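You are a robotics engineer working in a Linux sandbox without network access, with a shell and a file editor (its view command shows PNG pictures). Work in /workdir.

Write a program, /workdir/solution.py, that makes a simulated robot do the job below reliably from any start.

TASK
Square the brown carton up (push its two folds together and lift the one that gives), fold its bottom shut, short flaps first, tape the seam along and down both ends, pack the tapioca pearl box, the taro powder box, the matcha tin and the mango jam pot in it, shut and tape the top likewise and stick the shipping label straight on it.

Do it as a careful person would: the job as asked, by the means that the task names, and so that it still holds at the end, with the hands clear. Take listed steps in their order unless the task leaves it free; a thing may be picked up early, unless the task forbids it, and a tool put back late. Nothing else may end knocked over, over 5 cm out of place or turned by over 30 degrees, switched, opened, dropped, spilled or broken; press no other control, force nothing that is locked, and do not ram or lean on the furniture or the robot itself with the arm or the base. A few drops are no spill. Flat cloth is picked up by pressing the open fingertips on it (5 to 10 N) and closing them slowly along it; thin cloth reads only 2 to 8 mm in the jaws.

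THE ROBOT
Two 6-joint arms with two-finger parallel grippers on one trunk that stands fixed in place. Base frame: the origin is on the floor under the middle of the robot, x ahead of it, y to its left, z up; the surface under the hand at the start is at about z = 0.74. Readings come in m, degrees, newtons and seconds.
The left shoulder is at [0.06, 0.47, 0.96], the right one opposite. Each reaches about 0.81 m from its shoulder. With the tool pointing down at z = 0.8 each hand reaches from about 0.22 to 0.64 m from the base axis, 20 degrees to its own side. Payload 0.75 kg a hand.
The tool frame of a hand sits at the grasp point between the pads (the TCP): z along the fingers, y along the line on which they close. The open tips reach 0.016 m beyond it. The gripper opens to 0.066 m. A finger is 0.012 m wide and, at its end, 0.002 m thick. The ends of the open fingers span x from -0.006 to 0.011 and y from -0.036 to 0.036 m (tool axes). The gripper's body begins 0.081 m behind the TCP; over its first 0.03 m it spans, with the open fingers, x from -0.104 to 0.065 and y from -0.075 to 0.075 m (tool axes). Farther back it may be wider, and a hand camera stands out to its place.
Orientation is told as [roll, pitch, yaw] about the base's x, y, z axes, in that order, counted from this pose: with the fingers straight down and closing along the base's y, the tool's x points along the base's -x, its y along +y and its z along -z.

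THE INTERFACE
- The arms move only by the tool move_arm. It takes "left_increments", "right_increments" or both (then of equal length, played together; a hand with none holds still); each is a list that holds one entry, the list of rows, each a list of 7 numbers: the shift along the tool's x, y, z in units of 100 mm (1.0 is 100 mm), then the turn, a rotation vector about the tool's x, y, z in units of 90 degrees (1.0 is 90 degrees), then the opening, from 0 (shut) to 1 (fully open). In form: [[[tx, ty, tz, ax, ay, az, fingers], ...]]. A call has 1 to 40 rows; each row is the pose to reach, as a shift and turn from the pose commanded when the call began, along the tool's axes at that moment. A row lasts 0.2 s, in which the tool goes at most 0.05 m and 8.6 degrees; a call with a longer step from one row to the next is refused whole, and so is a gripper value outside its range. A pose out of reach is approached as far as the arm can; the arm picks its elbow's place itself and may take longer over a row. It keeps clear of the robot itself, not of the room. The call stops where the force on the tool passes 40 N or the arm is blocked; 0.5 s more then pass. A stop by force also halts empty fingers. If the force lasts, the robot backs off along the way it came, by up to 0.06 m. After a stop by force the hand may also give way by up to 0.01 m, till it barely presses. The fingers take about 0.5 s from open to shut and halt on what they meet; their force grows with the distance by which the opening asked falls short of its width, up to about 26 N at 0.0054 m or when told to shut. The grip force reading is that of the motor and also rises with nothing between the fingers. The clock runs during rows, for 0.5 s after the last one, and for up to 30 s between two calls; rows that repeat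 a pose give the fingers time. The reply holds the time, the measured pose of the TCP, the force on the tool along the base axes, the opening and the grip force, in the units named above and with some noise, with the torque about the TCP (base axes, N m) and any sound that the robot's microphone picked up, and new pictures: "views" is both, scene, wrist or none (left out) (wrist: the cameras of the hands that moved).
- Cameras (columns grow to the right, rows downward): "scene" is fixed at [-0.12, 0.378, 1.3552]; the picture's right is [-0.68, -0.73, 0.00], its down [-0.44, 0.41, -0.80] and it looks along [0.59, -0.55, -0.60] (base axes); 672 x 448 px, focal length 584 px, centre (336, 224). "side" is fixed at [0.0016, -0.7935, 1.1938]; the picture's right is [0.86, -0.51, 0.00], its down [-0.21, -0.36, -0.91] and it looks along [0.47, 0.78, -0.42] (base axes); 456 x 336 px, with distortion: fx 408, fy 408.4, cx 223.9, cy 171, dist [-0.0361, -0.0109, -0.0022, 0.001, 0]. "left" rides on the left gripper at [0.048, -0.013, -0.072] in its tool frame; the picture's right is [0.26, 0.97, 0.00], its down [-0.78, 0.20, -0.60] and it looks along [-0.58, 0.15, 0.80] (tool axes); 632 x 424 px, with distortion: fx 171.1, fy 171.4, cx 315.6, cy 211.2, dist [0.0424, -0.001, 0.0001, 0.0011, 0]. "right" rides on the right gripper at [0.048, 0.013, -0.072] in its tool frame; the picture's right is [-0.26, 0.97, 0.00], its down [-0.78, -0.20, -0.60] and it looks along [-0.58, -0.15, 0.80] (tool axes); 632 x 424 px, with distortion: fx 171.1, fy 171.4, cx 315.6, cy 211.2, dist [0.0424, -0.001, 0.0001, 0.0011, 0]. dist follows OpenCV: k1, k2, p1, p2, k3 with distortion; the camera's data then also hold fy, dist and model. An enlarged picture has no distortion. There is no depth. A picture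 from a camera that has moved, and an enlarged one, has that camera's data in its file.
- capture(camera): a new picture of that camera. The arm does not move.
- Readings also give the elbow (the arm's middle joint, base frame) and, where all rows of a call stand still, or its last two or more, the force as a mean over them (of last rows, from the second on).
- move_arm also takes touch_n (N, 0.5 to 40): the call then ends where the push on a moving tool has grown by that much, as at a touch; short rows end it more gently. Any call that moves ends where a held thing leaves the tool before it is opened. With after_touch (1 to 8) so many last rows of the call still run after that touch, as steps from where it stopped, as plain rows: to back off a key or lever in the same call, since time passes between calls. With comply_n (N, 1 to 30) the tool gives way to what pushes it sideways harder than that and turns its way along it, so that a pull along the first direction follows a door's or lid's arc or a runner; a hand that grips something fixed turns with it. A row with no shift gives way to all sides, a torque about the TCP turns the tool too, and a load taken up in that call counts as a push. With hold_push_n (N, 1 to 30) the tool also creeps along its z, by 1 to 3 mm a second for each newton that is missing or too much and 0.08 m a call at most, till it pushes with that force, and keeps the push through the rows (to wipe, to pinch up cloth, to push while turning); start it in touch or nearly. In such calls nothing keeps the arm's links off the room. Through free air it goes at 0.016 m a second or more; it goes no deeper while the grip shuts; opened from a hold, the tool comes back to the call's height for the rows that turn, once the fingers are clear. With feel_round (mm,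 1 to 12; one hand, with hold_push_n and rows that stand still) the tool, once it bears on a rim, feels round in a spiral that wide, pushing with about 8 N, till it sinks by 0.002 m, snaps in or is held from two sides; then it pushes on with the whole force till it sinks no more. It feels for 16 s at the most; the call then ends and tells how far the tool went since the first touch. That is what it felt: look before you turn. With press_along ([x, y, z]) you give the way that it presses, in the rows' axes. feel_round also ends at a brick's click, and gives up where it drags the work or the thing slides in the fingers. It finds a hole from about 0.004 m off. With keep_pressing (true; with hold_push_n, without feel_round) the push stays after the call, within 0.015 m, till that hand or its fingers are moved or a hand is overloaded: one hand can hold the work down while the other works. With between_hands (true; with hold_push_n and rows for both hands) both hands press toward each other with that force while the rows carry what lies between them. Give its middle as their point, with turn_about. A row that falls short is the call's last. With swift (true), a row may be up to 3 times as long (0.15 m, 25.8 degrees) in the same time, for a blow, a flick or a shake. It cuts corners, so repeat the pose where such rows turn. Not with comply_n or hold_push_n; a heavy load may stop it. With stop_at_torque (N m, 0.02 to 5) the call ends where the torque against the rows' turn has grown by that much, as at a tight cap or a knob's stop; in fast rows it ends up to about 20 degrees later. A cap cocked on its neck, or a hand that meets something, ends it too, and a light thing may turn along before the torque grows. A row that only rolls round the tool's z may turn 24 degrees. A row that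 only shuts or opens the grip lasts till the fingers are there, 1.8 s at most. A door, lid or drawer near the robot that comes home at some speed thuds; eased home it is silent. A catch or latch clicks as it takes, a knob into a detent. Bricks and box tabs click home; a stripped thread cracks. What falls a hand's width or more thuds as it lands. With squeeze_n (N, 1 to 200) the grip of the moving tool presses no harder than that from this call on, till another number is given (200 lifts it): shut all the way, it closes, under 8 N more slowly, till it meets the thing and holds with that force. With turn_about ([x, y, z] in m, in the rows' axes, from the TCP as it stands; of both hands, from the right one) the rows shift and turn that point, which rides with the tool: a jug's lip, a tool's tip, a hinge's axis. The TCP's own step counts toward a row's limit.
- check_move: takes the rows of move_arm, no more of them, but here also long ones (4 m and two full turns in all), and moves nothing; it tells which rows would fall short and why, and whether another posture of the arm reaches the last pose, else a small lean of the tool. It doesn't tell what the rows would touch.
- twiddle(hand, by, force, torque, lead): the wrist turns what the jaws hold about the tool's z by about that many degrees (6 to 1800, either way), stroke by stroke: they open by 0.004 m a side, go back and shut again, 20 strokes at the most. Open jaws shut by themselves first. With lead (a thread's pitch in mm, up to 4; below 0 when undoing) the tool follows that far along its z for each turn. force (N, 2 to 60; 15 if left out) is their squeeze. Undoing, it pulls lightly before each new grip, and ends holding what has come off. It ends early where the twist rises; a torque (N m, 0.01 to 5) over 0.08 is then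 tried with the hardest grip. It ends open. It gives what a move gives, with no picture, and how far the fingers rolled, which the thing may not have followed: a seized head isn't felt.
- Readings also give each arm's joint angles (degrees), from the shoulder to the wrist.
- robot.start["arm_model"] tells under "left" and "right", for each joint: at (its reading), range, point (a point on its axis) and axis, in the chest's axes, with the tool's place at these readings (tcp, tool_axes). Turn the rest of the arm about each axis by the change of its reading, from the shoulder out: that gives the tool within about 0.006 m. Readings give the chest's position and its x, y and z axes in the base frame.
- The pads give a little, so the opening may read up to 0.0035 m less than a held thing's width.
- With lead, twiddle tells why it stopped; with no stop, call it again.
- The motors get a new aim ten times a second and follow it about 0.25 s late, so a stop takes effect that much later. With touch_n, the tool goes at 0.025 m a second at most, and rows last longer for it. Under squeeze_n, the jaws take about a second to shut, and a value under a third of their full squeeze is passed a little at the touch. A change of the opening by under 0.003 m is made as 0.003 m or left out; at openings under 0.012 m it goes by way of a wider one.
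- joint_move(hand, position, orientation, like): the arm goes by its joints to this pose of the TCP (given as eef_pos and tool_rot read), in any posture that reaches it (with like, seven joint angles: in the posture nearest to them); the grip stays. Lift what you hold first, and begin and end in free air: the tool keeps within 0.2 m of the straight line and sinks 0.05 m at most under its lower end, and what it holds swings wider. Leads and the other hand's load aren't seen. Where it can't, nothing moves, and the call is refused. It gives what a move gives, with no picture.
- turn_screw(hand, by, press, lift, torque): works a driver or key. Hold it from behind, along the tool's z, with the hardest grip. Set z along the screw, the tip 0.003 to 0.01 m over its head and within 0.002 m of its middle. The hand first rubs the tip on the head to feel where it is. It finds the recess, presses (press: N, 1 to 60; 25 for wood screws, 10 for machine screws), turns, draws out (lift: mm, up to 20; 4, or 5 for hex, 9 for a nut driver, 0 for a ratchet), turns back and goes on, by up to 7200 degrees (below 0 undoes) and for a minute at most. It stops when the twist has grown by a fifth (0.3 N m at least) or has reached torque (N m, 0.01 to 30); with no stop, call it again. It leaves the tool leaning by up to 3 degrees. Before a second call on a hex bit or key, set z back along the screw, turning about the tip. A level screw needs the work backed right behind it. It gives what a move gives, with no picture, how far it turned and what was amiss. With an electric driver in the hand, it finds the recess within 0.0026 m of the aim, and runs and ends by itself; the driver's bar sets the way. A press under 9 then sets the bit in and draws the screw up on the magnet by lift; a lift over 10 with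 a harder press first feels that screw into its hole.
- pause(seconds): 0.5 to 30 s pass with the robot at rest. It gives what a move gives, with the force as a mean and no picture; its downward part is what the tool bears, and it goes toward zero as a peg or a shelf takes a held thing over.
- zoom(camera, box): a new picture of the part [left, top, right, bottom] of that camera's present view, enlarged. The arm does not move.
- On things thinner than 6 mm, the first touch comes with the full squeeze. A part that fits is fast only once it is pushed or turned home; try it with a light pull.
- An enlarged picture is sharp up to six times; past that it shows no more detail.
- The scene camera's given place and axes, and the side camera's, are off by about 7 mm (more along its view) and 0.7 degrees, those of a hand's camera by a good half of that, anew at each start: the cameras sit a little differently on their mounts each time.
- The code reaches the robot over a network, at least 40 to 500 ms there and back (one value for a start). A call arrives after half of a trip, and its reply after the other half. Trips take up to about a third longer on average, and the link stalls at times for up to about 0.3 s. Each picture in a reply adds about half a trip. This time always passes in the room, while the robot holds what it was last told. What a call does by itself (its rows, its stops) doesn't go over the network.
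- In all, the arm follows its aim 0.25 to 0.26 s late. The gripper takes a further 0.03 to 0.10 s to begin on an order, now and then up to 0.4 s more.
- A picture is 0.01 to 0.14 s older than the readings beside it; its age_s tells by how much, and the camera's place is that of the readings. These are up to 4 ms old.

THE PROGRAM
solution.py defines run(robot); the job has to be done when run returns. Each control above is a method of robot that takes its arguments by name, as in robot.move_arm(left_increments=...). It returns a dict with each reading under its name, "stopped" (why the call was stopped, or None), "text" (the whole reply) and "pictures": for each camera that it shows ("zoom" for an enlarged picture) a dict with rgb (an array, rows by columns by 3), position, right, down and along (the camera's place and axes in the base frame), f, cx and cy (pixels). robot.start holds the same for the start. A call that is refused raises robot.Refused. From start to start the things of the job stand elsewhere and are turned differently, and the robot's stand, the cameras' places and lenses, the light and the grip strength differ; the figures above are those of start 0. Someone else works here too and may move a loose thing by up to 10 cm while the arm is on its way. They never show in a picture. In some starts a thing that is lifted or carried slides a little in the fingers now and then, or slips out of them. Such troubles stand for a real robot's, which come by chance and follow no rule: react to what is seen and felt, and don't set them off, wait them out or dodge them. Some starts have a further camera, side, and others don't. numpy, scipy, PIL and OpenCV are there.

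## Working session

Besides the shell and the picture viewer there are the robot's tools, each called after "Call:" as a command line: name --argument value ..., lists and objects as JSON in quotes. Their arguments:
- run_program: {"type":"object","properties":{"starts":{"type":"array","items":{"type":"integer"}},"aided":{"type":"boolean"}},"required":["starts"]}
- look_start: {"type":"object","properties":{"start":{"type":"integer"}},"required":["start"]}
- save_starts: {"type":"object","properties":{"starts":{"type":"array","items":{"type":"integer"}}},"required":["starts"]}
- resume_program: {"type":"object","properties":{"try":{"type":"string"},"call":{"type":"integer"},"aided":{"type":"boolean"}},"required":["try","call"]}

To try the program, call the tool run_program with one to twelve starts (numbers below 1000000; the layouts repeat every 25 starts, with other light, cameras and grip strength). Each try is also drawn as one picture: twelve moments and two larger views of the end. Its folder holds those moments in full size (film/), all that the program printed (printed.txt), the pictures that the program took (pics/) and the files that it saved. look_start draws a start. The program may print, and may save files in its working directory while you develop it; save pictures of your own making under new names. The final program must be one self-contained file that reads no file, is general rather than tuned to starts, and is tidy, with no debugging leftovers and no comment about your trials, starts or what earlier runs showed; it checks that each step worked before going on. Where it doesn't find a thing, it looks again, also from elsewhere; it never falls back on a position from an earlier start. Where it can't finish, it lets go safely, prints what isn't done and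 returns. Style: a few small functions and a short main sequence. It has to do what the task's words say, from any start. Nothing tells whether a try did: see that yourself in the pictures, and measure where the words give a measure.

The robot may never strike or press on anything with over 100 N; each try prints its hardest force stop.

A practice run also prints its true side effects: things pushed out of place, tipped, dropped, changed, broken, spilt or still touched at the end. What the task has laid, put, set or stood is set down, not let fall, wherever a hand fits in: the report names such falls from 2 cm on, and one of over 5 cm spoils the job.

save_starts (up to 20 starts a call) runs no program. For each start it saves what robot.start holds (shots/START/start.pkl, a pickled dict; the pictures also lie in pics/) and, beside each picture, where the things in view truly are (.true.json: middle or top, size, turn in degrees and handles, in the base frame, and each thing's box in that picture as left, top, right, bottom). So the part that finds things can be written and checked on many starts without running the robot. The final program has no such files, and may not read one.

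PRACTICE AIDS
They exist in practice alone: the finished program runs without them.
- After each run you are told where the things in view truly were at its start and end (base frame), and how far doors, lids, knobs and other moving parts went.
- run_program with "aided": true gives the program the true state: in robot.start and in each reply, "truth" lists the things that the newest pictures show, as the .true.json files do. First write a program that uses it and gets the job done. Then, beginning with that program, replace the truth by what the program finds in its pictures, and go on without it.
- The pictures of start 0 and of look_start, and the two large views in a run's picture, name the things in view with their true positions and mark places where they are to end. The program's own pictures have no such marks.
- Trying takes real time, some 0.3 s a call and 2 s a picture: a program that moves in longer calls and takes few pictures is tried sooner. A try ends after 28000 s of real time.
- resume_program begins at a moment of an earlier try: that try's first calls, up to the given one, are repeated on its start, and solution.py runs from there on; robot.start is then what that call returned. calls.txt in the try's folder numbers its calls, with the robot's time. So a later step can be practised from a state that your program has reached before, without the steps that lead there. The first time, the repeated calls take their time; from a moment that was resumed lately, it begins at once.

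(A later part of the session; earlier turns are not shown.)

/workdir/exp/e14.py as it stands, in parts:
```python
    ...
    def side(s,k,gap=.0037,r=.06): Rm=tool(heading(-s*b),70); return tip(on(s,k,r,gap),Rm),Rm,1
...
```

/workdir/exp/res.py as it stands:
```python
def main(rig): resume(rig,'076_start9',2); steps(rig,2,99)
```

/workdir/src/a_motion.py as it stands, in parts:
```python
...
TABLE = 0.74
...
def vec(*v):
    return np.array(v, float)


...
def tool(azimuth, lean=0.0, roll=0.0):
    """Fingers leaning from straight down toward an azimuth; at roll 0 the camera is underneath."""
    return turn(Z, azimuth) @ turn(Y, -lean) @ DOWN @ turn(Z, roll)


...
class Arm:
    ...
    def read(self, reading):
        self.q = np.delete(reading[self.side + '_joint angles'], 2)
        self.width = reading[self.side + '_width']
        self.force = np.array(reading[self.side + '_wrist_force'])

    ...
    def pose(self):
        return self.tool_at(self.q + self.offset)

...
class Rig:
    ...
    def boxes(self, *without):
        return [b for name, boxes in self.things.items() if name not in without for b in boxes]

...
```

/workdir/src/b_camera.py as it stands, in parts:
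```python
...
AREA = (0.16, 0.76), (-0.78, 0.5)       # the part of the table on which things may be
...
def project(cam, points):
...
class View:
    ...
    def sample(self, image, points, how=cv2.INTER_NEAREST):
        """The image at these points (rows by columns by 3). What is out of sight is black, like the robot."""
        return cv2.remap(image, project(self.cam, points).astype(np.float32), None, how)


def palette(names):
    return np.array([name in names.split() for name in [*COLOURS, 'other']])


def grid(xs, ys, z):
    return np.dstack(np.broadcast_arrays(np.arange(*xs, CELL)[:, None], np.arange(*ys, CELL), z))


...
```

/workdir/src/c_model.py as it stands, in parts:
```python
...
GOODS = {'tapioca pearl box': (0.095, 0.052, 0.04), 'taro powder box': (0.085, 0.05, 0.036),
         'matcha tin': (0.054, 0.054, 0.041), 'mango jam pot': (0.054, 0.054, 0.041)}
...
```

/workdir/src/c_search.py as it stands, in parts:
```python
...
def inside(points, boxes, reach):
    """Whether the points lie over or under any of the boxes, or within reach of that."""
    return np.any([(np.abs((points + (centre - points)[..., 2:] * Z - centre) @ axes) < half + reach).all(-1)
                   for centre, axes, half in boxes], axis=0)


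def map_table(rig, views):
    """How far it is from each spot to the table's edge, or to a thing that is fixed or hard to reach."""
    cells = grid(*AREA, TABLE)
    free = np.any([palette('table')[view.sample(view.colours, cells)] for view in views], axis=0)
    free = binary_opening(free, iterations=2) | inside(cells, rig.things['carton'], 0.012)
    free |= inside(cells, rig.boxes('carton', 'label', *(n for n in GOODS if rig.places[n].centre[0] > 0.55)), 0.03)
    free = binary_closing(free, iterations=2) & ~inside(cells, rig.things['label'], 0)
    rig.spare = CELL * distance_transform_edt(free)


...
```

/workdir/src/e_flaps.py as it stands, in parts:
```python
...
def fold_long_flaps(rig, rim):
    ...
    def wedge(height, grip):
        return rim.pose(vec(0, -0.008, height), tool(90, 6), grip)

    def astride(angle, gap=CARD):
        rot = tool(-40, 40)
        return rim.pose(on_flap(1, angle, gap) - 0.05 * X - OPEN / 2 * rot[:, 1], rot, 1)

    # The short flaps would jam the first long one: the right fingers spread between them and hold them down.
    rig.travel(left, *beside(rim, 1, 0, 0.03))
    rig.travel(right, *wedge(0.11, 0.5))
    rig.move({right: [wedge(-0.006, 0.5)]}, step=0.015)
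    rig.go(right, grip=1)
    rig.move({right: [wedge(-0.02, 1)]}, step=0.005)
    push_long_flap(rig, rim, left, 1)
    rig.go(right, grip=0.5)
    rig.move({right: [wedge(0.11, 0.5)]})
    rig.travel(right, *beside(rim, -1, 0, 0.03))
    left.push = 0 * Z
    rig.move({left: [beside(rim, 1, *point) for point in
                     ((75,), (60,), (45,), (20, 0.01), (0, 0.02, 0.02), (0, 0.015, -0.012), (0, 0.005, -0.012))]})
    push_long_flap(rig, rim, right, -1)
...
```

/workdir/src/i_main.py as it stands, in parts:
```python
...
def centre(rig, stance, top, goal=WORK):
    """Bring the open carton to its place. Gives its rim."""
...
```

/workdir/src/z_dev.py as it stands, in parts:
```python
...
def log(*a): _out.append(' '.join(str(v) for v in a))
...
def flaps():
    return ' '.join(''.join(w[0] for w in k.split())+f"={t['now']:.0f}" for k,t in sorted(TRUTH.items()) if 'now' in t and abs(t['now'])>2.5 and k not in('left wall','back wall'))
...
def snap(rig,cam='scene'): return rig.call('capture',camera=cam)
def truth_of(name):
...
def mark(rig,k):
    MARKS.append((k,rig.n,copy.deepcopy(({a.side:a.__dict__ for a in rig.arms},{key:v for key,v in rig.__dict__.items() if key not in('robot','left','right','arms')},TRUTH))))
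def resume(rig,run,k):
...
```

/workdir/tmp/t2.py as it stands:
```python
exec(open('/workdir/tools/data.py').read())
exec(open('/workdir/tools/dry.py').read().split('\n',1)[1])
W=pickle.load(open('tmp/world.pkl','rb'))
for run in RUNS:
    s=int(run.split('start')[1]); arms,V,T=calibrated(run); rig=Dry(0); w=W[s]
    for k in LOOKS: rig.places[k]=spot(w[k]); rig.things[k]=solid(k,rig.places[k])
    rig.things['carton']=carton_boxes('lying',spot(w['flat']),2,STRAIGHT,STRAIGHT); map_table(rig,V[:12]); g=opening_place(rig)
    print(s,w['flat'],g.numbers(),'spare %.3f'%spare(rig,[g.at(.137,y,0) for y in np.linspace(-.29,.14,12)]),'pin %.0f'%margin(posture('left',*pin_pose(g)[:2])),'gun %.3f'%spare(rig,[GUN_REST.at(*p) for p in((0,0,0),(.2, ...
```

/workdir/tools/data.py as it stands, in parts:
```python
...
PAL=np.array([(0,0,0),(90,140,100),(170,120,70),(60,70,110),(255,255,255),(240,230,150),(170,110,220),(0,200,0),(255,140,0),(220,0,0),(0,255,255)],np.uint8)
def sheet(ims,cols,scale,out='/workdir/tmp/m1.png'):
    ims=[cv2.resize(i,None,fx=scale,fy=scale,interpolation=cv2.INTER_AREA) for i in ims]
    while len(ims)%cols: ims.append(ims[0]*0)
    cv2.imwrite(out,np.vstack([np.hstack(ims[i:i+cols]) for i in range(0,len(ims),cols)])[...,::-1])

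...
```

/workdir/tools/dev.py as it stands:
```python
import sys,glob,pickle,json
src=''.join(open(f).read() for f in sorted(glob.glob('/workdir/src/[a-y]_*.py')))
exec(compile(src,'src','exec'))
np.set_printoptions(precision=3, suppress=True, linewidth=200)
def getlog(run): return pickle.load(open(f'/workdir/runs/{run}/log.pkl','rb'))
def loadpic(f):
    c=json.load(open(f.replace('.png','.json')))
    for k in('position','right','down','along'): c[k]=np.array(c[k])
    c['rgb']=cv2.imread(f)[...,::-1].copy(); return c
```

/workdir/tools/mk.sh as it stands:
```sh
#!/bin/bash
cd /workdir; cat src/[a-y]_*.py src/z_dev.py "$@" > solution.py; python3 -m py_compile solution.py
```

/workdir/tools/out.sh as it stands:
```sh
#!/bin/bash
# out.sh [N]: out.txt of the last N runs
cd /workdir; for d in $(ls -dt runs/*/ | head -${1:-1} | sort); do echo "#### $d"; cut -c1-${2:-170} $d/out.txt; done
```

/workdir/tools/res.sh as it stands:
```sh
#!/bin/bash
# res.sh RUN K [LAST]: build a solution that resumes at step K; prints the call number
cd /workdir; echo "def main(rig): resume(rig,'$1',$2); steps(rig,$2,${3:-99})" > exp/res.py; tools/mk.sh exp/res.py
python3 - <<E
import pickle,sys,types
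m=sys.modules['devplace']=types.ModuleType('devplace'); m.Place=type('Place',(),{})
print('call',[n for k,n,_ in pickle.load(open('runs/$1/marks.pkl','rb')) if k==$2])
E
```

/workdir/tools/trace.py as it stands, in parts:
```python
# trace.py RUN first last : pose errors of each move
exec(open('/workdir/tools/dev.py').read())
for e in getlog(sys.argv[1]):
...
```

```bash
cd /workdir && python3 - <<'EOF'
s=open('src/c_search.py').read()
a=s.index("    cells = grid(*AREA, TABLE)\n    free"); b=s.index("    rig.spare = ")
s=s[:a]+"""    cells, fixed = grid(*AREA, TABLE), ['label'] + [name for name in GOODS if rig.places[name].centre[0] > 0.55]
    free = np.any([palette('table')[view.sample(view.colours, cells)] for view in views], axis=0)
    free = binary_opening(free, iterations=2) | inside(cells, rig.things['carton'], 0.012)
    free = binary_closing(free | inside(cells, rig.boxes('carton', *fixed), 0.03), iterations=2)
    free &= ~inside(cells, [b for name in fixed for b in rig.things[name]], 0)
"""+s[b:]
open('src/c_search.py','w').write(s)
EOF
python3 tmp/t2.py | cut -c1-80 | sed -n '3,4p;7p;10p'; tools/res.sh 076_start9 1
```

```text
4 [ 390. -155.    0.] [ 460. -200.  -15.] spare 0.045 pin 14 gun 0.009
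8 [ 518. -234.   -4.] [ 450. -210.  -15.] spare 0.026 pin 13 gun 0.043
15 [ 430. -181.   17.] [ 450. -160.   -3.] spare 0.017 pin 13 gun 0.111
24 [ 440. -205.    0.] [ 450. -170.   -3.] spare 0.017 pin 12 gun 0.047
call [41]
```

Call:
resume_program --try "076_start9" --call 41 --aided true

```text
start 9: the program ran to its end; ended at 667 s after 202 calls; force stops 0; side effects: none; picture: runs/078_start9/film.png
truly, at the start (base frame, m): brown carton middle [0.39, -0.105, 0.742], turned -90.0 degrees; tapioca pearl box middle [0.25, 0.088, 0.76], turned -162.0 degrees; brown carton inside top [0.345, -0.105, 0.828], turned -90.0 degrees; taro powder box middle [0.399, 0.269, 0.758], turned 6.0 degrees; matcha tin middle [0.445, 0.09, 0.76], turned -90.0 degrees; mango jam pot middle [0.379, 0.181, 0.76], turned -120.0 degrees; shipping label middle [0.555, 0.14, 0.815], turned -90.0 degrees; brown carton left bottom flap middle [0.3, -0.07, 0.749], turned to 0.0 degrees (shut 90.0, open 0.0); brown carton front bottom flap middle [0.296, -0.105, 0.742], turned to 0.0 degrees (shut 90.0, open 0.0); brown carton left wall middle [0.39, -0.07, 0.749], turned to 2.0 degrees (shut 90.0, open 0.0); label feeder middle [0.581, 0.14, 0.777], turned -90.0 degrees; brown carton back bottom flap middle [0.296, -0.275, 0.752], turned to 0.0 degrees (shut 90.0, open 0.0); brown carton left top flap middle [0.48, -0.07, 0.749], turned to 0.0 degrees (shut 90.0, open 0.0); brown carton back wall middle [0.39, -0.275, 0.752], turned to 178.0 degrees (shut 90.0, open 0.0); brown carton front top flap middle [0.484, -0.105, 0.742], turned to 0.0 degrees (shut 90.0, open 0.0); brown carton right bottom flap middle [0.3, -0.31, 0.745], turned to -0.0 degrees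 (shut 90.0, open 0.0)
truly, at the end (base frame, m): brown carton middle [0.403, -0.131, 0.876], turned 123.0 degrees; tapioca pearl box middle [0.25, 0.088, 0.76], turned -162.0 degrees; brown carton inside top [0.331, -0.178, 0.921], turned 123.0 degrees; taro powder box middle [0.399, 0.269, 0.758], turned 6.0 degrees; matcha tin middle [0.445, 0.09, 0.76], turned -90.0 degrees; mango jam pot middle [0.379, 0.181, 0.76], turned -120.0 degrees; shipping label middle [0.555, 0.14, 0.815], turned -90.0 degrees; brown carton left bottom flap middle [0.373, -0.242, 0.923], turned to 90.0 degrees (shut 90.0, open 0.0); brown carton left wall middle [0.396, -0.279, 0.876], turned to 88.8 degrees (shut 90.0, open 0.0); brown carton back bottom flap middle [0.292, -0.2, 0.927], turned to 90.1 degrees (shut 90.0, open 0.0); brown carton back wall middle [0.256, -0.223, 0.876], turned to 91.2 degrees (shut 90.0, open 0.0); brown carton front bottom flap middle [0.367, -0.155, 0.927], turned to 90.3 degrees (shut 90.0, open 0.0); brown carton left top flap middle [0.396, -0.279, 0.787], turned to 0.0 degrees (shut 90.0, open 0.0); brown carton right bottom flap middle [0.286, -0.112, 0.923], turned to 90.0 degrees (shut 90.0, open 0.0); brown carton back top flap middle [0.257, -0.222, 0.783], turned to 2.1 degrees (shut 90.0, open 0.0); label feeder middle [0.581, 0.14, 0.777], turned -90.0 degrees
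truly, parts that move: brown carton left bottom flap turns from 90 (shut) to 0 (open) degrees: 0 at the start, -0.7 to 141.1 on the way, 90 at the end; brown carton front bottom flap turns from 90 (shut) to 0 (open) degrees: 0 at the start, -5.7 to 90.3 on the way, 90.3 at the end; brown carton left wall turns from 90 (shut) to 0 (open) degrees: 2 at the start, 2 to 135 on the way, 88.8 at the end; brown carton back bottom flap turns from 90 (shut) to 0 (open) degrees: 0 at the start, -4.5 to 90.3 on the way, 90.1 at the end; brown carton left top flap turns from 90 (shut) to 0 (open) degrees: 0 at the start, 0 to 0 on the way, 0 at the end; brown carton back wall turns from 90 (shut) to 0 (open) degrees: 178 at the start, 45 to 178 on the way, 91.2 at the end; brown carton front top flap turns from 90 (shut) to 0 (open) degrees: 0 at the start, -5.8 to 5.1 on the way, 0.8 at the end; brown carton right bottom flap turns from 90 (shut) to 0 (open) degrees: -0 at the start, -4.7 to 135.9 on the way, 90 at the end
```

```bash
cd /workdir && tools/out.sh
```

```text
#### runs/078_start9/
== 1 make_room at call 41
[44] tape g [ 335 -545   11] sh 0.67 err [5.  2.7 0.6]   0s
[51] tape g [ 370 -644    1] sh 0.68 err [5.8 3.2 0.3]   0s
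[51] goal [ 460. -190.  -15.]
== 2 open_carton at call 51
[57] carton [ 393 -101    0] sh 0.99 err [2.6 4.3 0.4]   0s
[68] carton [ 466 -194  -16] sh 0.99 err [2.9 3.9 0. ]   0s
== 3 stand_sleeve at call 88
[94] carton [ 473 -193  -15   58   -1    0    1    1    0    0    0    0] sh 0.93 err [3.1 5.9 0.6] rw=58  0s
== 4 square_up at call 102
[108] carton [ 364 -146  -35   66    3    0    0    3    0    0    0    0] sh 0.97 err [2.7 3.4 0.4] rw=66  0s
[135] carton [ 346 -158  -35   90    2    0    0    2    0    0    1   -1] sh 0.97 err [2.4 3.8 0.6] rw=90  0s
== 5 fold_short at call 135
[141] carton [ 346 -158  -35   91    2    0    0    2    0    0    1   -1] sh 0.97 err [2.6 4.  0.6] rw=90  0s
== 6 fold_long at call 163
[169] carton [ 345 -158  -35   91   82   -1   82    0    0    0    2    0] sh 0.97 err [2.  5.2 0.2] lbf=86 rbf=82 rw=90  0s
== 7 tape at call 194
[203] carton [ 326 -175  -56   89   90   92   90   92   -2    0    0    6] sh 0.95 err [3.5 6.6 1. ] bbf=90 btf=9 fbf=90 ftf=-5 lbf=90 rbf=90 rw=89 TOUR 4s
[206] tape g [ 370 -644    1] sh 0.70 err [6.  3.1 0.3]   0s
[214] TEXT heard: rip
[215] TEXT heard: rip
[217] TEXT heard: rip
[218] TEXT heard: rip, rip, rip, rip
[222] TEXT heard: rip, rip, rip, rip, rip
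[228] rips [1, 4, 5, 0]
[230] TEXT heard: snap
[237] tape g [ 371 -646    0] sh 0.71 err [5.4 2.7 0.9]   0s
== 8 lay_on_end at call 237
[243] carton [ 333 -173  -56   89   90   91   90   90    0    1    0    1] sh 0.97 err [3.6 3.5 0.5] bbf=90 fbf=90 lbf=90 rbf=90 rw=89  0s
Traceback (most recent call last):
  File "solution.py", line 1586, in run
  File "solution.py", line 1595, in main
  File "solution.py", line 1580, in steps
  File "solution.py", line 1495, in lay_on_end
  File "solution.py", line 994, in tip_over
  File "solution.py", line 302, in travel
  File "solution.py", line 172, in route
<run_path>.Failed: a pose is out of reach
```

```bash
cd /workdir && cat >> src/z_dev.py <<'EOF'
def watch(rig,cam='scene'):
    move=rig.move
    def m(paths,**k):
        r=move(paths,**k); snap(rig,cam)
        log(f'[{rig.n}]',sys._getframe(1).f_code.co_name[:12],truth_of('carton').round(),flaps(),'|',*(f"{a.side[0]}{np.round((a.pose()[0]-a.aim[0])*1e3).astype(int)}" for a in paths)); return r
    rig.move=m
import sys
EOF
sed -i "s/if key not in('robot','left','right','arms')/if key not in('robot','left','right','arms','move')/" src/z_dev.py
echo "def main(rig): resume(rig,'078_start9',6); watch(rig); steps(rig,6,6)" > exp/res.py; tools/mk.sh exp/res.py
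```

```text
(no output)
```

Call:
resume_program --try "078_start9" --call 163 --aided true

```text
start 9: the program ran to its end; ended at 541 s after 58 calls; force stops 0; side effects: parcel back bottom is still touched; parcel front bottom is still touched; picture: runs/079_start9/film.png
truly, at the start (base frame, m): brown carton middle [0.39, -0.105, 0.742], turned -90.0 degrees; tapioca pearl box middle [0.25, 0.088, 0.76], turned -162.0 degrees; brown carton inside top [0.345, -0.105, 0.828], turned -90.0 degrees; taro powder box middle [0.399, 0.269, 0.758], turned 6.0 degrees; matcha tin middle [0.445, 0.09, 0.76], turned -90.0 degrees; mango jam pot middle [0.379, 0.181, 0.76], turned -120.0 degrees; shipping label middle [0.555, 0.14, 0.815], turned -90.0 degrees; brown carton left bottom flap middle [0.3, -0.07, 0.749], turned to 0.0 degrees (shut 90.0, open 0.0); brown carton front bottom flap middle [0.296, -0.105, 0.742], turned to 0.0 degrees (shut 90.0, open 0.0); brown carton left wall middle [0.39, -0.07, 0.749], turned to 2.0 degrees (shut 90.0, open 0.0); label feeder middle [0.581, 0.14, 0.777], turned -90.0 degrees; brown carton back bottom flap middle [0.296, -0.275, 0.752], turned to 0.0 degrees (shut 90.0, open 0.0); brown carton left top flap middle [0.48, -0.07, 0.749], turned to 0.0 degrees (shut 90.0, open 0.0); brown carton back wall middle [0.39, -0.275, 0.752], turned to 178.0 degrees (shut 90.0, open 0.0); brown carton front top flap middle [0.484, -0.105, 0.742], turned to 0.0 degrees (shut 90.0, open 0.0); brown carton right bottom flap middle [0.3, -0.31, 0.745], turned to -0.0 degrees (shut 90.0, open 0.0)
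truly, at the end (base frame, m): brown carton middle [0.4, -0.136, 0.876], turned 124.0 degrees; tapioca pearl box middle [0.25, 0.088, 0.76], turned -162.0 degrees; brown carton inside top [0.328, -0.185, 0.921], turned 124.0 degrees; taro powder box middle [0.399, 0.269, 0.758], turned 6.0 degrees; matcha tin middle [0.445, 0.09, 0.76], turned -90.0 degrees; mango jam pot middle [0.379, 0.181, 0.76], turned -120.0 degrees; shipping label middle [0.555, 0.14, 0.815], turned -90.0 degrees; brown carton right bottom flap middle [0.282, -0.118, 0.923], turned to 90.0 degrees (shut 90.0, open 0.0); brown carton back bottom flap middle [0.29, -0.206, 0.926], turned to 90.3 degrees (shut 90.0, open 0.0); brown carton right wall middle [0.259, -0.082, 0.876], turned to 88.6 degrees (shut 90.0, open 0.0); brown carton front bottom flap middle [0.364, -0.16, 0.927], turned to 89.4 degrees (shut 90.0, open 0.0); brown carton left bottom flap middle [0.372, -0.248, 0.923], turned to 90.1 degrees (shut 90.0, open 0.0); brown carton back wall middle [0.254, -0.23, 0.876], turned to 91.4 degrees (shut 90.0, open 0.0); brown carton left wall middle [0.395, -0.284, 0.876], turned to 88.6 degrees (shut 90.0, open 0.0); brown carton right top flap middle [0.26, -0.082, 0.786], turned to 1.0 degrees (shut 90.0, open 0.0); brown carton front top flap middle [0.403, -0.134, 0.783], turned to -4.7 degrees (shut 90.0, open 0.0)
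truly, parts that move: brown carton left bottom flap turns from 90 (shut) to 0 (open) degrees: 0 at the start, -0.7 to 141.1 on the way, 90.1 at the end; brown carton front bottom flap turns from 90 (shut) to 0 (open) degrees: 0 at the start, -5.7 to 89.4 on the way, 89.4 at the end; brown carton left wall turns from 90 (shut) to 0 (open) degrees: 2 at the start, 2 to 135 on the way, 88.6 at the end; brown carton back bottom flap turns from 90 (shut) to 0 (open) degrees: 0 at the start, -4.5 to 90.3 on the way, 90.3 at the end; brown carton left top flap turns from 90 (shut) to 0 (open) degrees: 0 at the start, 0 to 0 on the way, 0 at the end; brown carton back wall turns from 90 (shut) to 0 (open) degrees: 178 at the start, 45 to 178 on the way, 91.4 at the end; brown carton front top flap turns from 90 (shut) to 0 (open) degrees: 0 at the start, -4.7 to 5.2 on the way, -4.7 at the end; brown carton right bottom flap turns from 90 (shut) to 0 (open) degrees: -0 at the start, -4.7 to 135.9 on the way, 90 at the end
```

```bash
cd /workdir && tools/out.sh
```

```text
#### runs/079_start9/
== 6 fold_long at call 163
[165] travel [ 344. -164.  145.] lbf=86 rbf=82 rw=90 | l[-1  1 -1]
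[167] travel [ 344. -164.  145.] lbf=86 rbf=82 rw=90 | r[ 0 -2 -1]
[171] carton [ 346 -158  -35   90   82   -1   82    0    0    0    1    0] sh 0.97 err [2.5 5.2 0.1] lbf=86 rbf=82 rw=90  0s
[173] travel [ 344. -164.  145.] lbf=86 rbf=82 rw=90 | l[0 2 0]
[175] travel [ 344. -164.  145.] lbf=86 rbf=82 rw=90 | r[-1  1 -3]
[177] fold_long_fl [ 344. -164.  145.] lbf=86 rbf=82 rw=90 | r[-1 -1 -4]
[179] go [ 342. -163.  145.] lbf=86 rbf=82 rw=90 | r[-1  0 -4]
[181] fold_long_fl [ 344. -164.  143.] lbf=115 rbf=100 rw=89 | r[-1 -1 -4]
[183] push_long_fl [ 344. -165.  143.] lbf=115 rbf=101 rw=89 | l[ 2  1 -2] r[-1 -1 -4]
[185] push_long_fl [ 347. -168.  142.] fbf=-3 lbf=114 rbf=100 rw=90 | l[19 12 -4] r[ 3 -4 -6]
[187] push_long_fl [ 346. -172.  139.] fbf=-4 lbf=112 rbf=100 rw=91 | l[34 19 -1] r[ 5 -6 -7]
[189] push_long_fl [ 319. -184.  137.] fbf=7 lbf=108 rbf=94 rw=92 | l[18  9 -7] r[ 0 -2 -8]
[191] push_long_fl [ 319. -186.  136.] fbf=3 lbf=108 rbf=94 rw=92 | l[26 14 -8] r[ 1 -3 -8]
[193] push_long_fl [ 319. -188.  135.] lbf=108 rbf=94 rw=92 | l[27 14 -8] r[ 0 -5 -7]
[195] go [ 319. -188.  135.] lbf=97 rbf=94 rw=92 | r[-1 -3 -8]
[197] fold_long_fl [ 316. -202.  130.] lbf=92 rbf=90 rw=92 | r[-1  1  0]
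[199] travel [ 314. -213.  127.] bbf=24 lbf=87 rbf=82 rw=91 | r[-1 11 12]
[201] fold_long_fl [ 316. -218.  125.] bbf=25 lbf=87 rbf=82 rw=91 | l[ 0  2 -2]
[203] push_long_fl [ 332. -205.  122.] bbf=27 ftf=5 lbf=87 rbf=82 rw=91 | r[3 3 4] l[ 0  2 -2]
[205] push_long_fl [ 333. -196.  119.] bbf=38 ftf=4 lbf=86 rbf=87 rw=90 | r[ 0  4 -2] l[-16  -8  -2]
[207] push_long_fl [ 333. -192.  119.] bbf=52 ftf=4 lbf=86 rbf=89 rw=88 | r[-1  1 -5] l[-14  -7  -2]
[209] push_long_fl [ 334. -188.  119.] bbf=69 ftf=4 lbf=88 rbf=89 rw=88 | r[ 1 -1 -7] l[-11  -5  -3]
[211] push_long_fl [ 334. -186.  119.] bbf=88 ftf=3 lbf=90 rbf=90 rw=88 | r[ 0 -3 -8] l[-9 -5 -3]
[213] push_long_fl [ 336. -186.  119.] bbf=90 ftf=4 lbf=90 rbf=90 rw=88 | r[ 1 -4 -1] l[-3 -2 -3]
[215] fold_long_fl [ 334. -180.  123.] bbf=90 fbf=56 lbf=90 rbf=90 rw=88 | l[34 15 -4] r[-1 -1  0]
[217] fold_long_fl [ 335. -180.  123.] bbf=90 fbf=60 lbf=90 rbf=90 rw=88 | l[29 11 20]
[219] go [ 335. -180.  123.] bbf=90 fbf=60 lbf=90 rbf=90 rw=88 | l[29 11 19]
[221] fold_long_fl [ 327. -183.  124.] bbf=90 fbf=89 ftf=-5 lbf=90 rbf=90 rw=88 | r[-1  0 -2]
== end at call 221
```

```bash
cd /workdir && ls runs/079_start9/pics | tr '\n' ' ' | cut -c1-300; cat > tools/crop.py <<'EOF'
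# crop.py scale cols x y z half files... : crops round a 3D point
exec(open('/workdir/tools/dev.py').read())
sc,cols=float(sys.argv[1]),int(sys.argv[2]); P=vec(*map(float,sys.argv[3:6])); h=int(sys.argv[6]); ims=[]
for f in sys.argv[7:]:
    c=loadpic(f); H,W=c['rgb'].shape[:2]; u,v=np.clip(project(c,P),h,(W-h,H-h)).astype(int)
    im=cv2.resize(c['rgb'][v-h:v+h,u-h:u+h],None,fx=sc,fy=sc,interpolation=cv2.INTER_CUBIC); im=(255*(im/255.)**.7).astype(np.uint8)
    cv2.putText(im,f.split('/')[-1][:-4],(2,12),0,.4,(255,255,0)); ims.append(im)
while len(ims)%cols: ims.append(ims[0]*0)
cv2.imwrite('/workdir/tmp/m1.png',np.vstack([np.hstack(ims[i:i+cols]) for i in range(0,len(ims),cols)])[...,::-1])
EOF
python3 tools/crop.py 2.2 3 .345 -.16 .95 100 $(ls runs/079_start9/pics/*scene.png | sed -n '7,8p;11p')
```

```text
204_scene.json 204_scene.png 206_scene.json 206_scene.png 208_left.json 208_left.png 210_right.json 210_right.png 212_scene.json 212_scene.png 214_scene.json 214_scene.png 216_scene.json 216_scene.png 218_scene.json 218_scene.png 220_scene.json 220_scene.png 222_scene.json 222_scene.png 224_scene.js
```

View /workdir/tmp/m1.png

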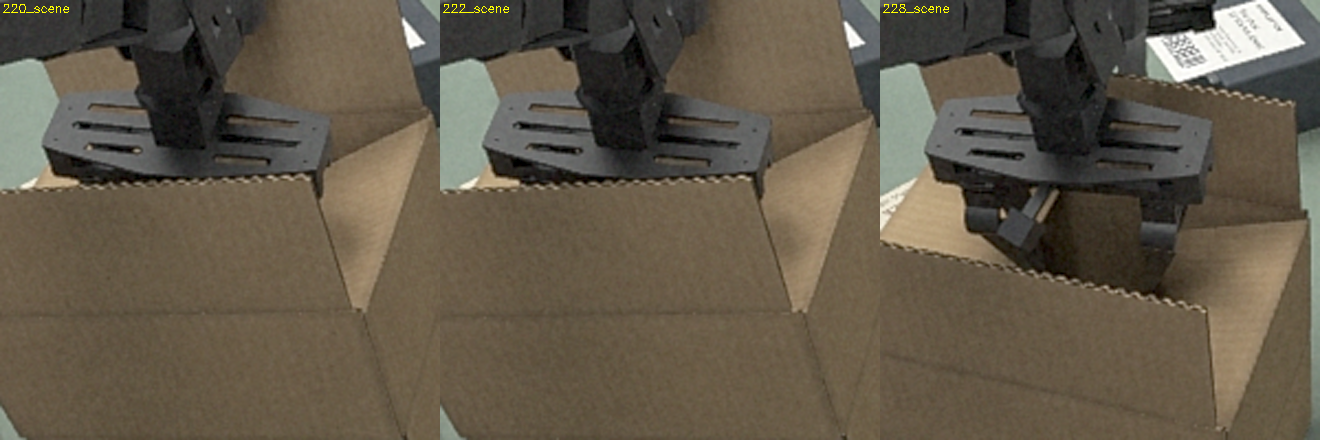

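```bash
cd /workdir && python3 - <<'EOF'
s=open('src/e_flaps.py').read()
s=s.replace("rim.pose(vec(0, -0.008, height), tool(90, 6), grip)","rim.pose(vec(0, -0.003, height), tool(90, 12), grip)")
s=s.replace("wedge(-0.006, 0.5)","wedge(-0.004, 0.5)").replace("wedge(-0.02, 1)","wedge(-0.013, 1)")
open('src/e_flaps.py','w').write(s)
EOF
echo "def main(rig):
    resume(rig,'078_start9',6); watch(rig); steps(rig,6,6); del rig.move; steps(rig,7)" > exp/res.py; tools/mk.sh exp/res.py
```

```text
(no output)
```

Call:
resume_program --try "078_start9" --call 163 --aided true

```text
start 9: the program ran to its end; ended at 578 s after 75 calls; force stops 0; side effects: parcel back bottom is still touched; parcel right bottom is still touched; parcel gun is still touched; parcel front bottom is still touched; picture: runs/080_start9/film.png
truly, at the start (base frame, m): brown carton middle [0.39, -0.105, 0.742], turned -90.0 degrees; tapioca pearl box middle [0.25, 0.088, 0.76], turned -162.0 degrees; brown carton inside top [0.345, -0.105, 0.828], turned -90.0 degrees; taro powder box middle [0.399, 0.269, 0.758], turned 6.0 degrees; matcha tin middle [0.445, 0.09, 0.76], turned -90.0 degrees; mango jam pot middle [0.379, 0.181, 0.76], turned -120.0 degrees; shipping label middle [0.555, 0.14, 0.815], turned -90.0 degrees; brown carton left bottom flap middle [0.3, -0.07, 0.749], turned to 0.0 degrees (shut 90.0, open 0.0); brown carton front bottom flap middle [0.296, -0.105, 0.742], turned to 0.0 degrees (shut 90.0, open 0.0); brown carton left wall middle [0.39, -0.07, 0.749], turned to 2.0 degrees (shut 90.0, open 0.0); label feeder middle [0.581, 0.14, 0.777], turned -90.0 degrees; brown carton back bottom flap middle [0.296, -0.275, 0.752], turned to 0.0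 degrees (shut 90.0, open 0.0); brown carton left top flap middle [0.48, -0.07, 0.749], turned to 0.0 degrees (shut 90.0, open 0.0); brown carton back wall middle [0.39, -0.275, 0.752], turned to 178.0 degrees (shut 90.0, open 0.0); brown carton front top flap middle [0.484, -0.105, 0.742], turned to 0.0 degrees (shut 90.0, open 0.0); brown carton right bottom flap middle [0.3, -0.31, 0.745], turned to -0.0 degrees (shut 90.0, open 0.0)
truly, at the end (base frame, m): brown carton middle [0.435, -0.029, 0.877], turned 153.0 degrees; tapioca pearl box middle [0.25, 0.088, 0.76], turned -162.0 degrees; brown carton inside top [0.395, -0.106, 0.921], turned 153.0 degrees; taro powder box middle [0.399, 0.269, 0.758], turned 6.0 degrees; matcha tin middle [0.445, 0.09, 0.76], turned -90.0 degrees; mango jam pot middle [0.379, 0.181, 0.76], turned -120.0 degrees; shipping label middle [0.555, 0.14, 0.815], turned -90.0 degrees; brown carton right bottom flap middle [0.321, -0.07, 0.922], turned to 92.0 degrees (shut 90.0, open 0.0); red tape gun middle [0.454, -0.627, 0.881], turned 1.0 degrees; brown carton right wall middle [0.284, -0.049, 0.876], turned to 87.7 degrees (shut 90.0, open 0.0); brown carton back bottom flap middle [0.349, -0.182, 0.971], turned to -1.9 degrees (shut 90.0, open 0.0); brown carton back wall middle [0.35, -0.181, 0.877], turned to 92.3 degrees (shut 90.0, open 0.0); brown carton front bottom flap middle [0.415, -0.066, 0.939], turned to 74.6 degrees (shut 90.0, open 0.0); brown carton right top flap middle [0.285, -0.05, 0.786], turned to 1.1 degrees (shut 90.0, open 0.0); brown carton left bottom flap middle [0.463, -0.139, 0.924], turned to 89.4 degrees (shut 90.0, open 0.0); brown carton back top flap middle [0.35, -0.18, 0.783], turned to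 0.5 degrees (shut 90.0, open 0.0)
truly, parts that move: brown carton left bottom flap turns from 90 (shut) to 0 (open) degrees: 0 at the start, 0 to 92.2 on the way, 89.4 at the end; brown carton front bottom flap turns from 90 (shut) to 0 (open) degrees: 0 at the start, -1.1 to 89.5 on the way, 74.6 at the end; brown carton left wall turns from 90 (shut) to 0 (open) degrees: 2 at the start, 2 to 92.1 on the way, 87.7 at the end; brown carton back bottom flap turns from 90 (shut) to 0 (open) degrees: 0 at the start, -2.3 to 4.4 on the way, -1.9 at the end; brown carton left top flap turns from 90 (shut) to 0 (open) degrees: 0 at the start, 0 to 0 on the way, 0 at the end; brown carton back wall turns from 90 (shut) to 0 (open) degrees: 178 at the start, 87.9 to 178 on the way, 92.3 at the end; brown carton front top flap turns from 90 (shut) to 0 (open) degrees: 0 at the start, -2.5 to 17.4 on the way, 3.8 at the end; brown carton right bottom flap turns from 90 (shut) to 0 (open) degrees: -0 at the start, -0 to 92 on the way, 92 at the end
```

```bash
cd /workdir && tools/out.sh
```

```text
#### runs/080_start9/
== 6 fold_long at call 163
[165] travel [ 344. -164.  145.] lbf=86 rbf=82 rw=90 | l[-1  1 -1]
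[167] travel [ 344. -164.  145.] lbf=86 rbf=82 rw=90 | r[-1 -1 -1]
[171] carton [ 345 -158  -35   91   82   -1   82    0    0    0    2   -1] sh 0.97 err [1.9 5.6 0.1] lbf=86 rbf=82 rw=90  0s
[173] travel [ 344. -164.  145.] lbf=86 rbf=82 rw=90 | l[0 2 0]
[175] travel [ 344. -164.  145.] lbf=86 rbf=82 rw=90 | r[-1  0 -3]
[177] fold_long_fl [ 344. -164.  145.] lbf=86 rbf=82 rw=90 | r[ 0 -1 -4]
[179] go [ 342. -163.  145.] lbf=86 rbf=82 rw=90 | r[ 0 -1 -4]
[181] fold_long_fl [ 344. -162.  145.] lbf=90 rbf=86 rw=90 | r[ 1  0 -1]
[183] push_long_fl [ 344. -162.  145.] lbf=90 rbf=87 rw=90 | l[ 1  0 -2] r[ 1  0 -1]
[185] push_long_fl [ 344. -162.  145.] fbf=17 lbf=91 rbf=88 rw=90 | l[ 4  4 -3] r[ 2  0 -3]
[187] push_long_fl [ 344. -162.  144.] fbf=43 lbf=91 rbf=88 rw=89 | l[ 4  3 -4] r[ 2  0 -3]
[189] push_long_fl [ 344. -163.  144.] fbf=65 lbf=92 rbf=88 rw=89 | l[1 0 0] r[ 2  0 -3]
[191] push_long_fl [ 344. -163.  144.] fbf=65 lbf=92 rbf=89 rw=89 | l[23  9 14] r[ 2 -1 -4]
[193] push_long_fl [ 344. -164.  144.] fbf=66 lbf=92 rbf=89 rw=89 | l[31 11 18] r[ 1 -2 -4]
[195] go [ 344. -164.  144.] fbf=70 lbf=89 rbf=88 rw=89 | r[ 0 -3 -6]
[197] fold_long_fl [ 341. -166.  144.] fbf=89 lbf=90 rbf=90 rw=90 | r[-1  1  0]
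[199] travel [ 341. -166.  144.] fbf=90 lbf=90 rbf=90 rw=90 | r[-1  1 -3]
[201] fold_long_fl [ 343. -164.  144.] fbf=52 lbf=88 rbf=87 rw=90 | l[ 0  1 -3]
[203] push_long_fl [ 346. -162.  145.] fbf=52 lbf=88 rbf=87 rw=90 | r[ 0  0 -4] l[ 1  2 -3]
[205] push_long_fl [ 350. -162.  145.] bbf=4 fbf=52 lbf=88 rbf=87 rw=90 | r[ 2  0 -4] l[ 8  7 -6]
[207] push_long_fl [ 363. -152.  144.] fbf=51 lbf=88 rbf=87 rw=90 | r[ 1 -5 -8] l[ 21  17 -11]
[209] push_long_fl [ 378. -139.  144.] fbf=51 ftf=12 lbf=88 rbf=87 rw=90 | r[  0  -8 -10] l[ 36  27 -11]
[211] push_long_fl [ 389. -132.  144.] fbf=51 ftf=17 lbf=88 rbf=87 rw=90 | r[ -1 -12 -13] l[44 30 -7]
[213] push_long_fl [ 392. -130.  143.] fbf=51 ftf=17 lbf=88 rbf=87 rw=90 | r[ -1 -11  -7] l[47 32 -7]
[215] fold_long_fl [ 390. -120.  145.] fbf=52 ftf=17 lbf=87 rbf=89 rw=92 | l[-4 -2 -1] r[ 2 -6 -6]
[217] fold_long_fl [ 392. -112.  151.] fbf=72 ftf=17 lbf=89 rbf=89 rw=88 | l[0 0 3]
[219] go [ 392. -106.  153.] fbf=74 ftf=17 lbf=89 rbf=91 rw=88 | l[ 0  2 -1]
[221] fold_long_fl [ 392. -106.  153.] fbf=74 ftf=4 lbf=89 rbf=91 rw=88 | r[-1  0 -1]
== end at call 221
== 7 tape at call 221
[230] carton [ 394 -103  -27   88   90   90   90   90    0    0    2    1] sh 0.77 err [2.3 2.4 0.3] fbf=74 ftf=4 lbf=89 rbf=92 rw=88 TOUR 3s
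[233] tape g [ 371 -644    1] sh 0.70 err [6.2 3.1 0.3]   0s
Traceback (most recent call last):
  File "solution.py", line 1586, in run
  File "solution.py", line 1603, in main
  File "solution.py", line 1580, in steps
  File "solution.py", line 1486, in tape
  File "solution.py", line 1357, in tape_seam
  File "solution.py", line 302, in travel
  File "solution.py", line 172, in route
<run_path>.Failed: a pose is out of reach
```

```bash
cd /workdir && wc -l src/*.py
```

```text
  346 src/a_motion.py
  206 src/b_camera.py
  124 src/c_model.py
  127 src/c_search.py
  203 src/d_square.py
  100 src/e_flaps.py
  131 src/f_goods.py
  138 src/g_tape.py
   47 src/h_label.py
   99 src/i_main.py
   80 src/z_dev.py
 1601 total
```

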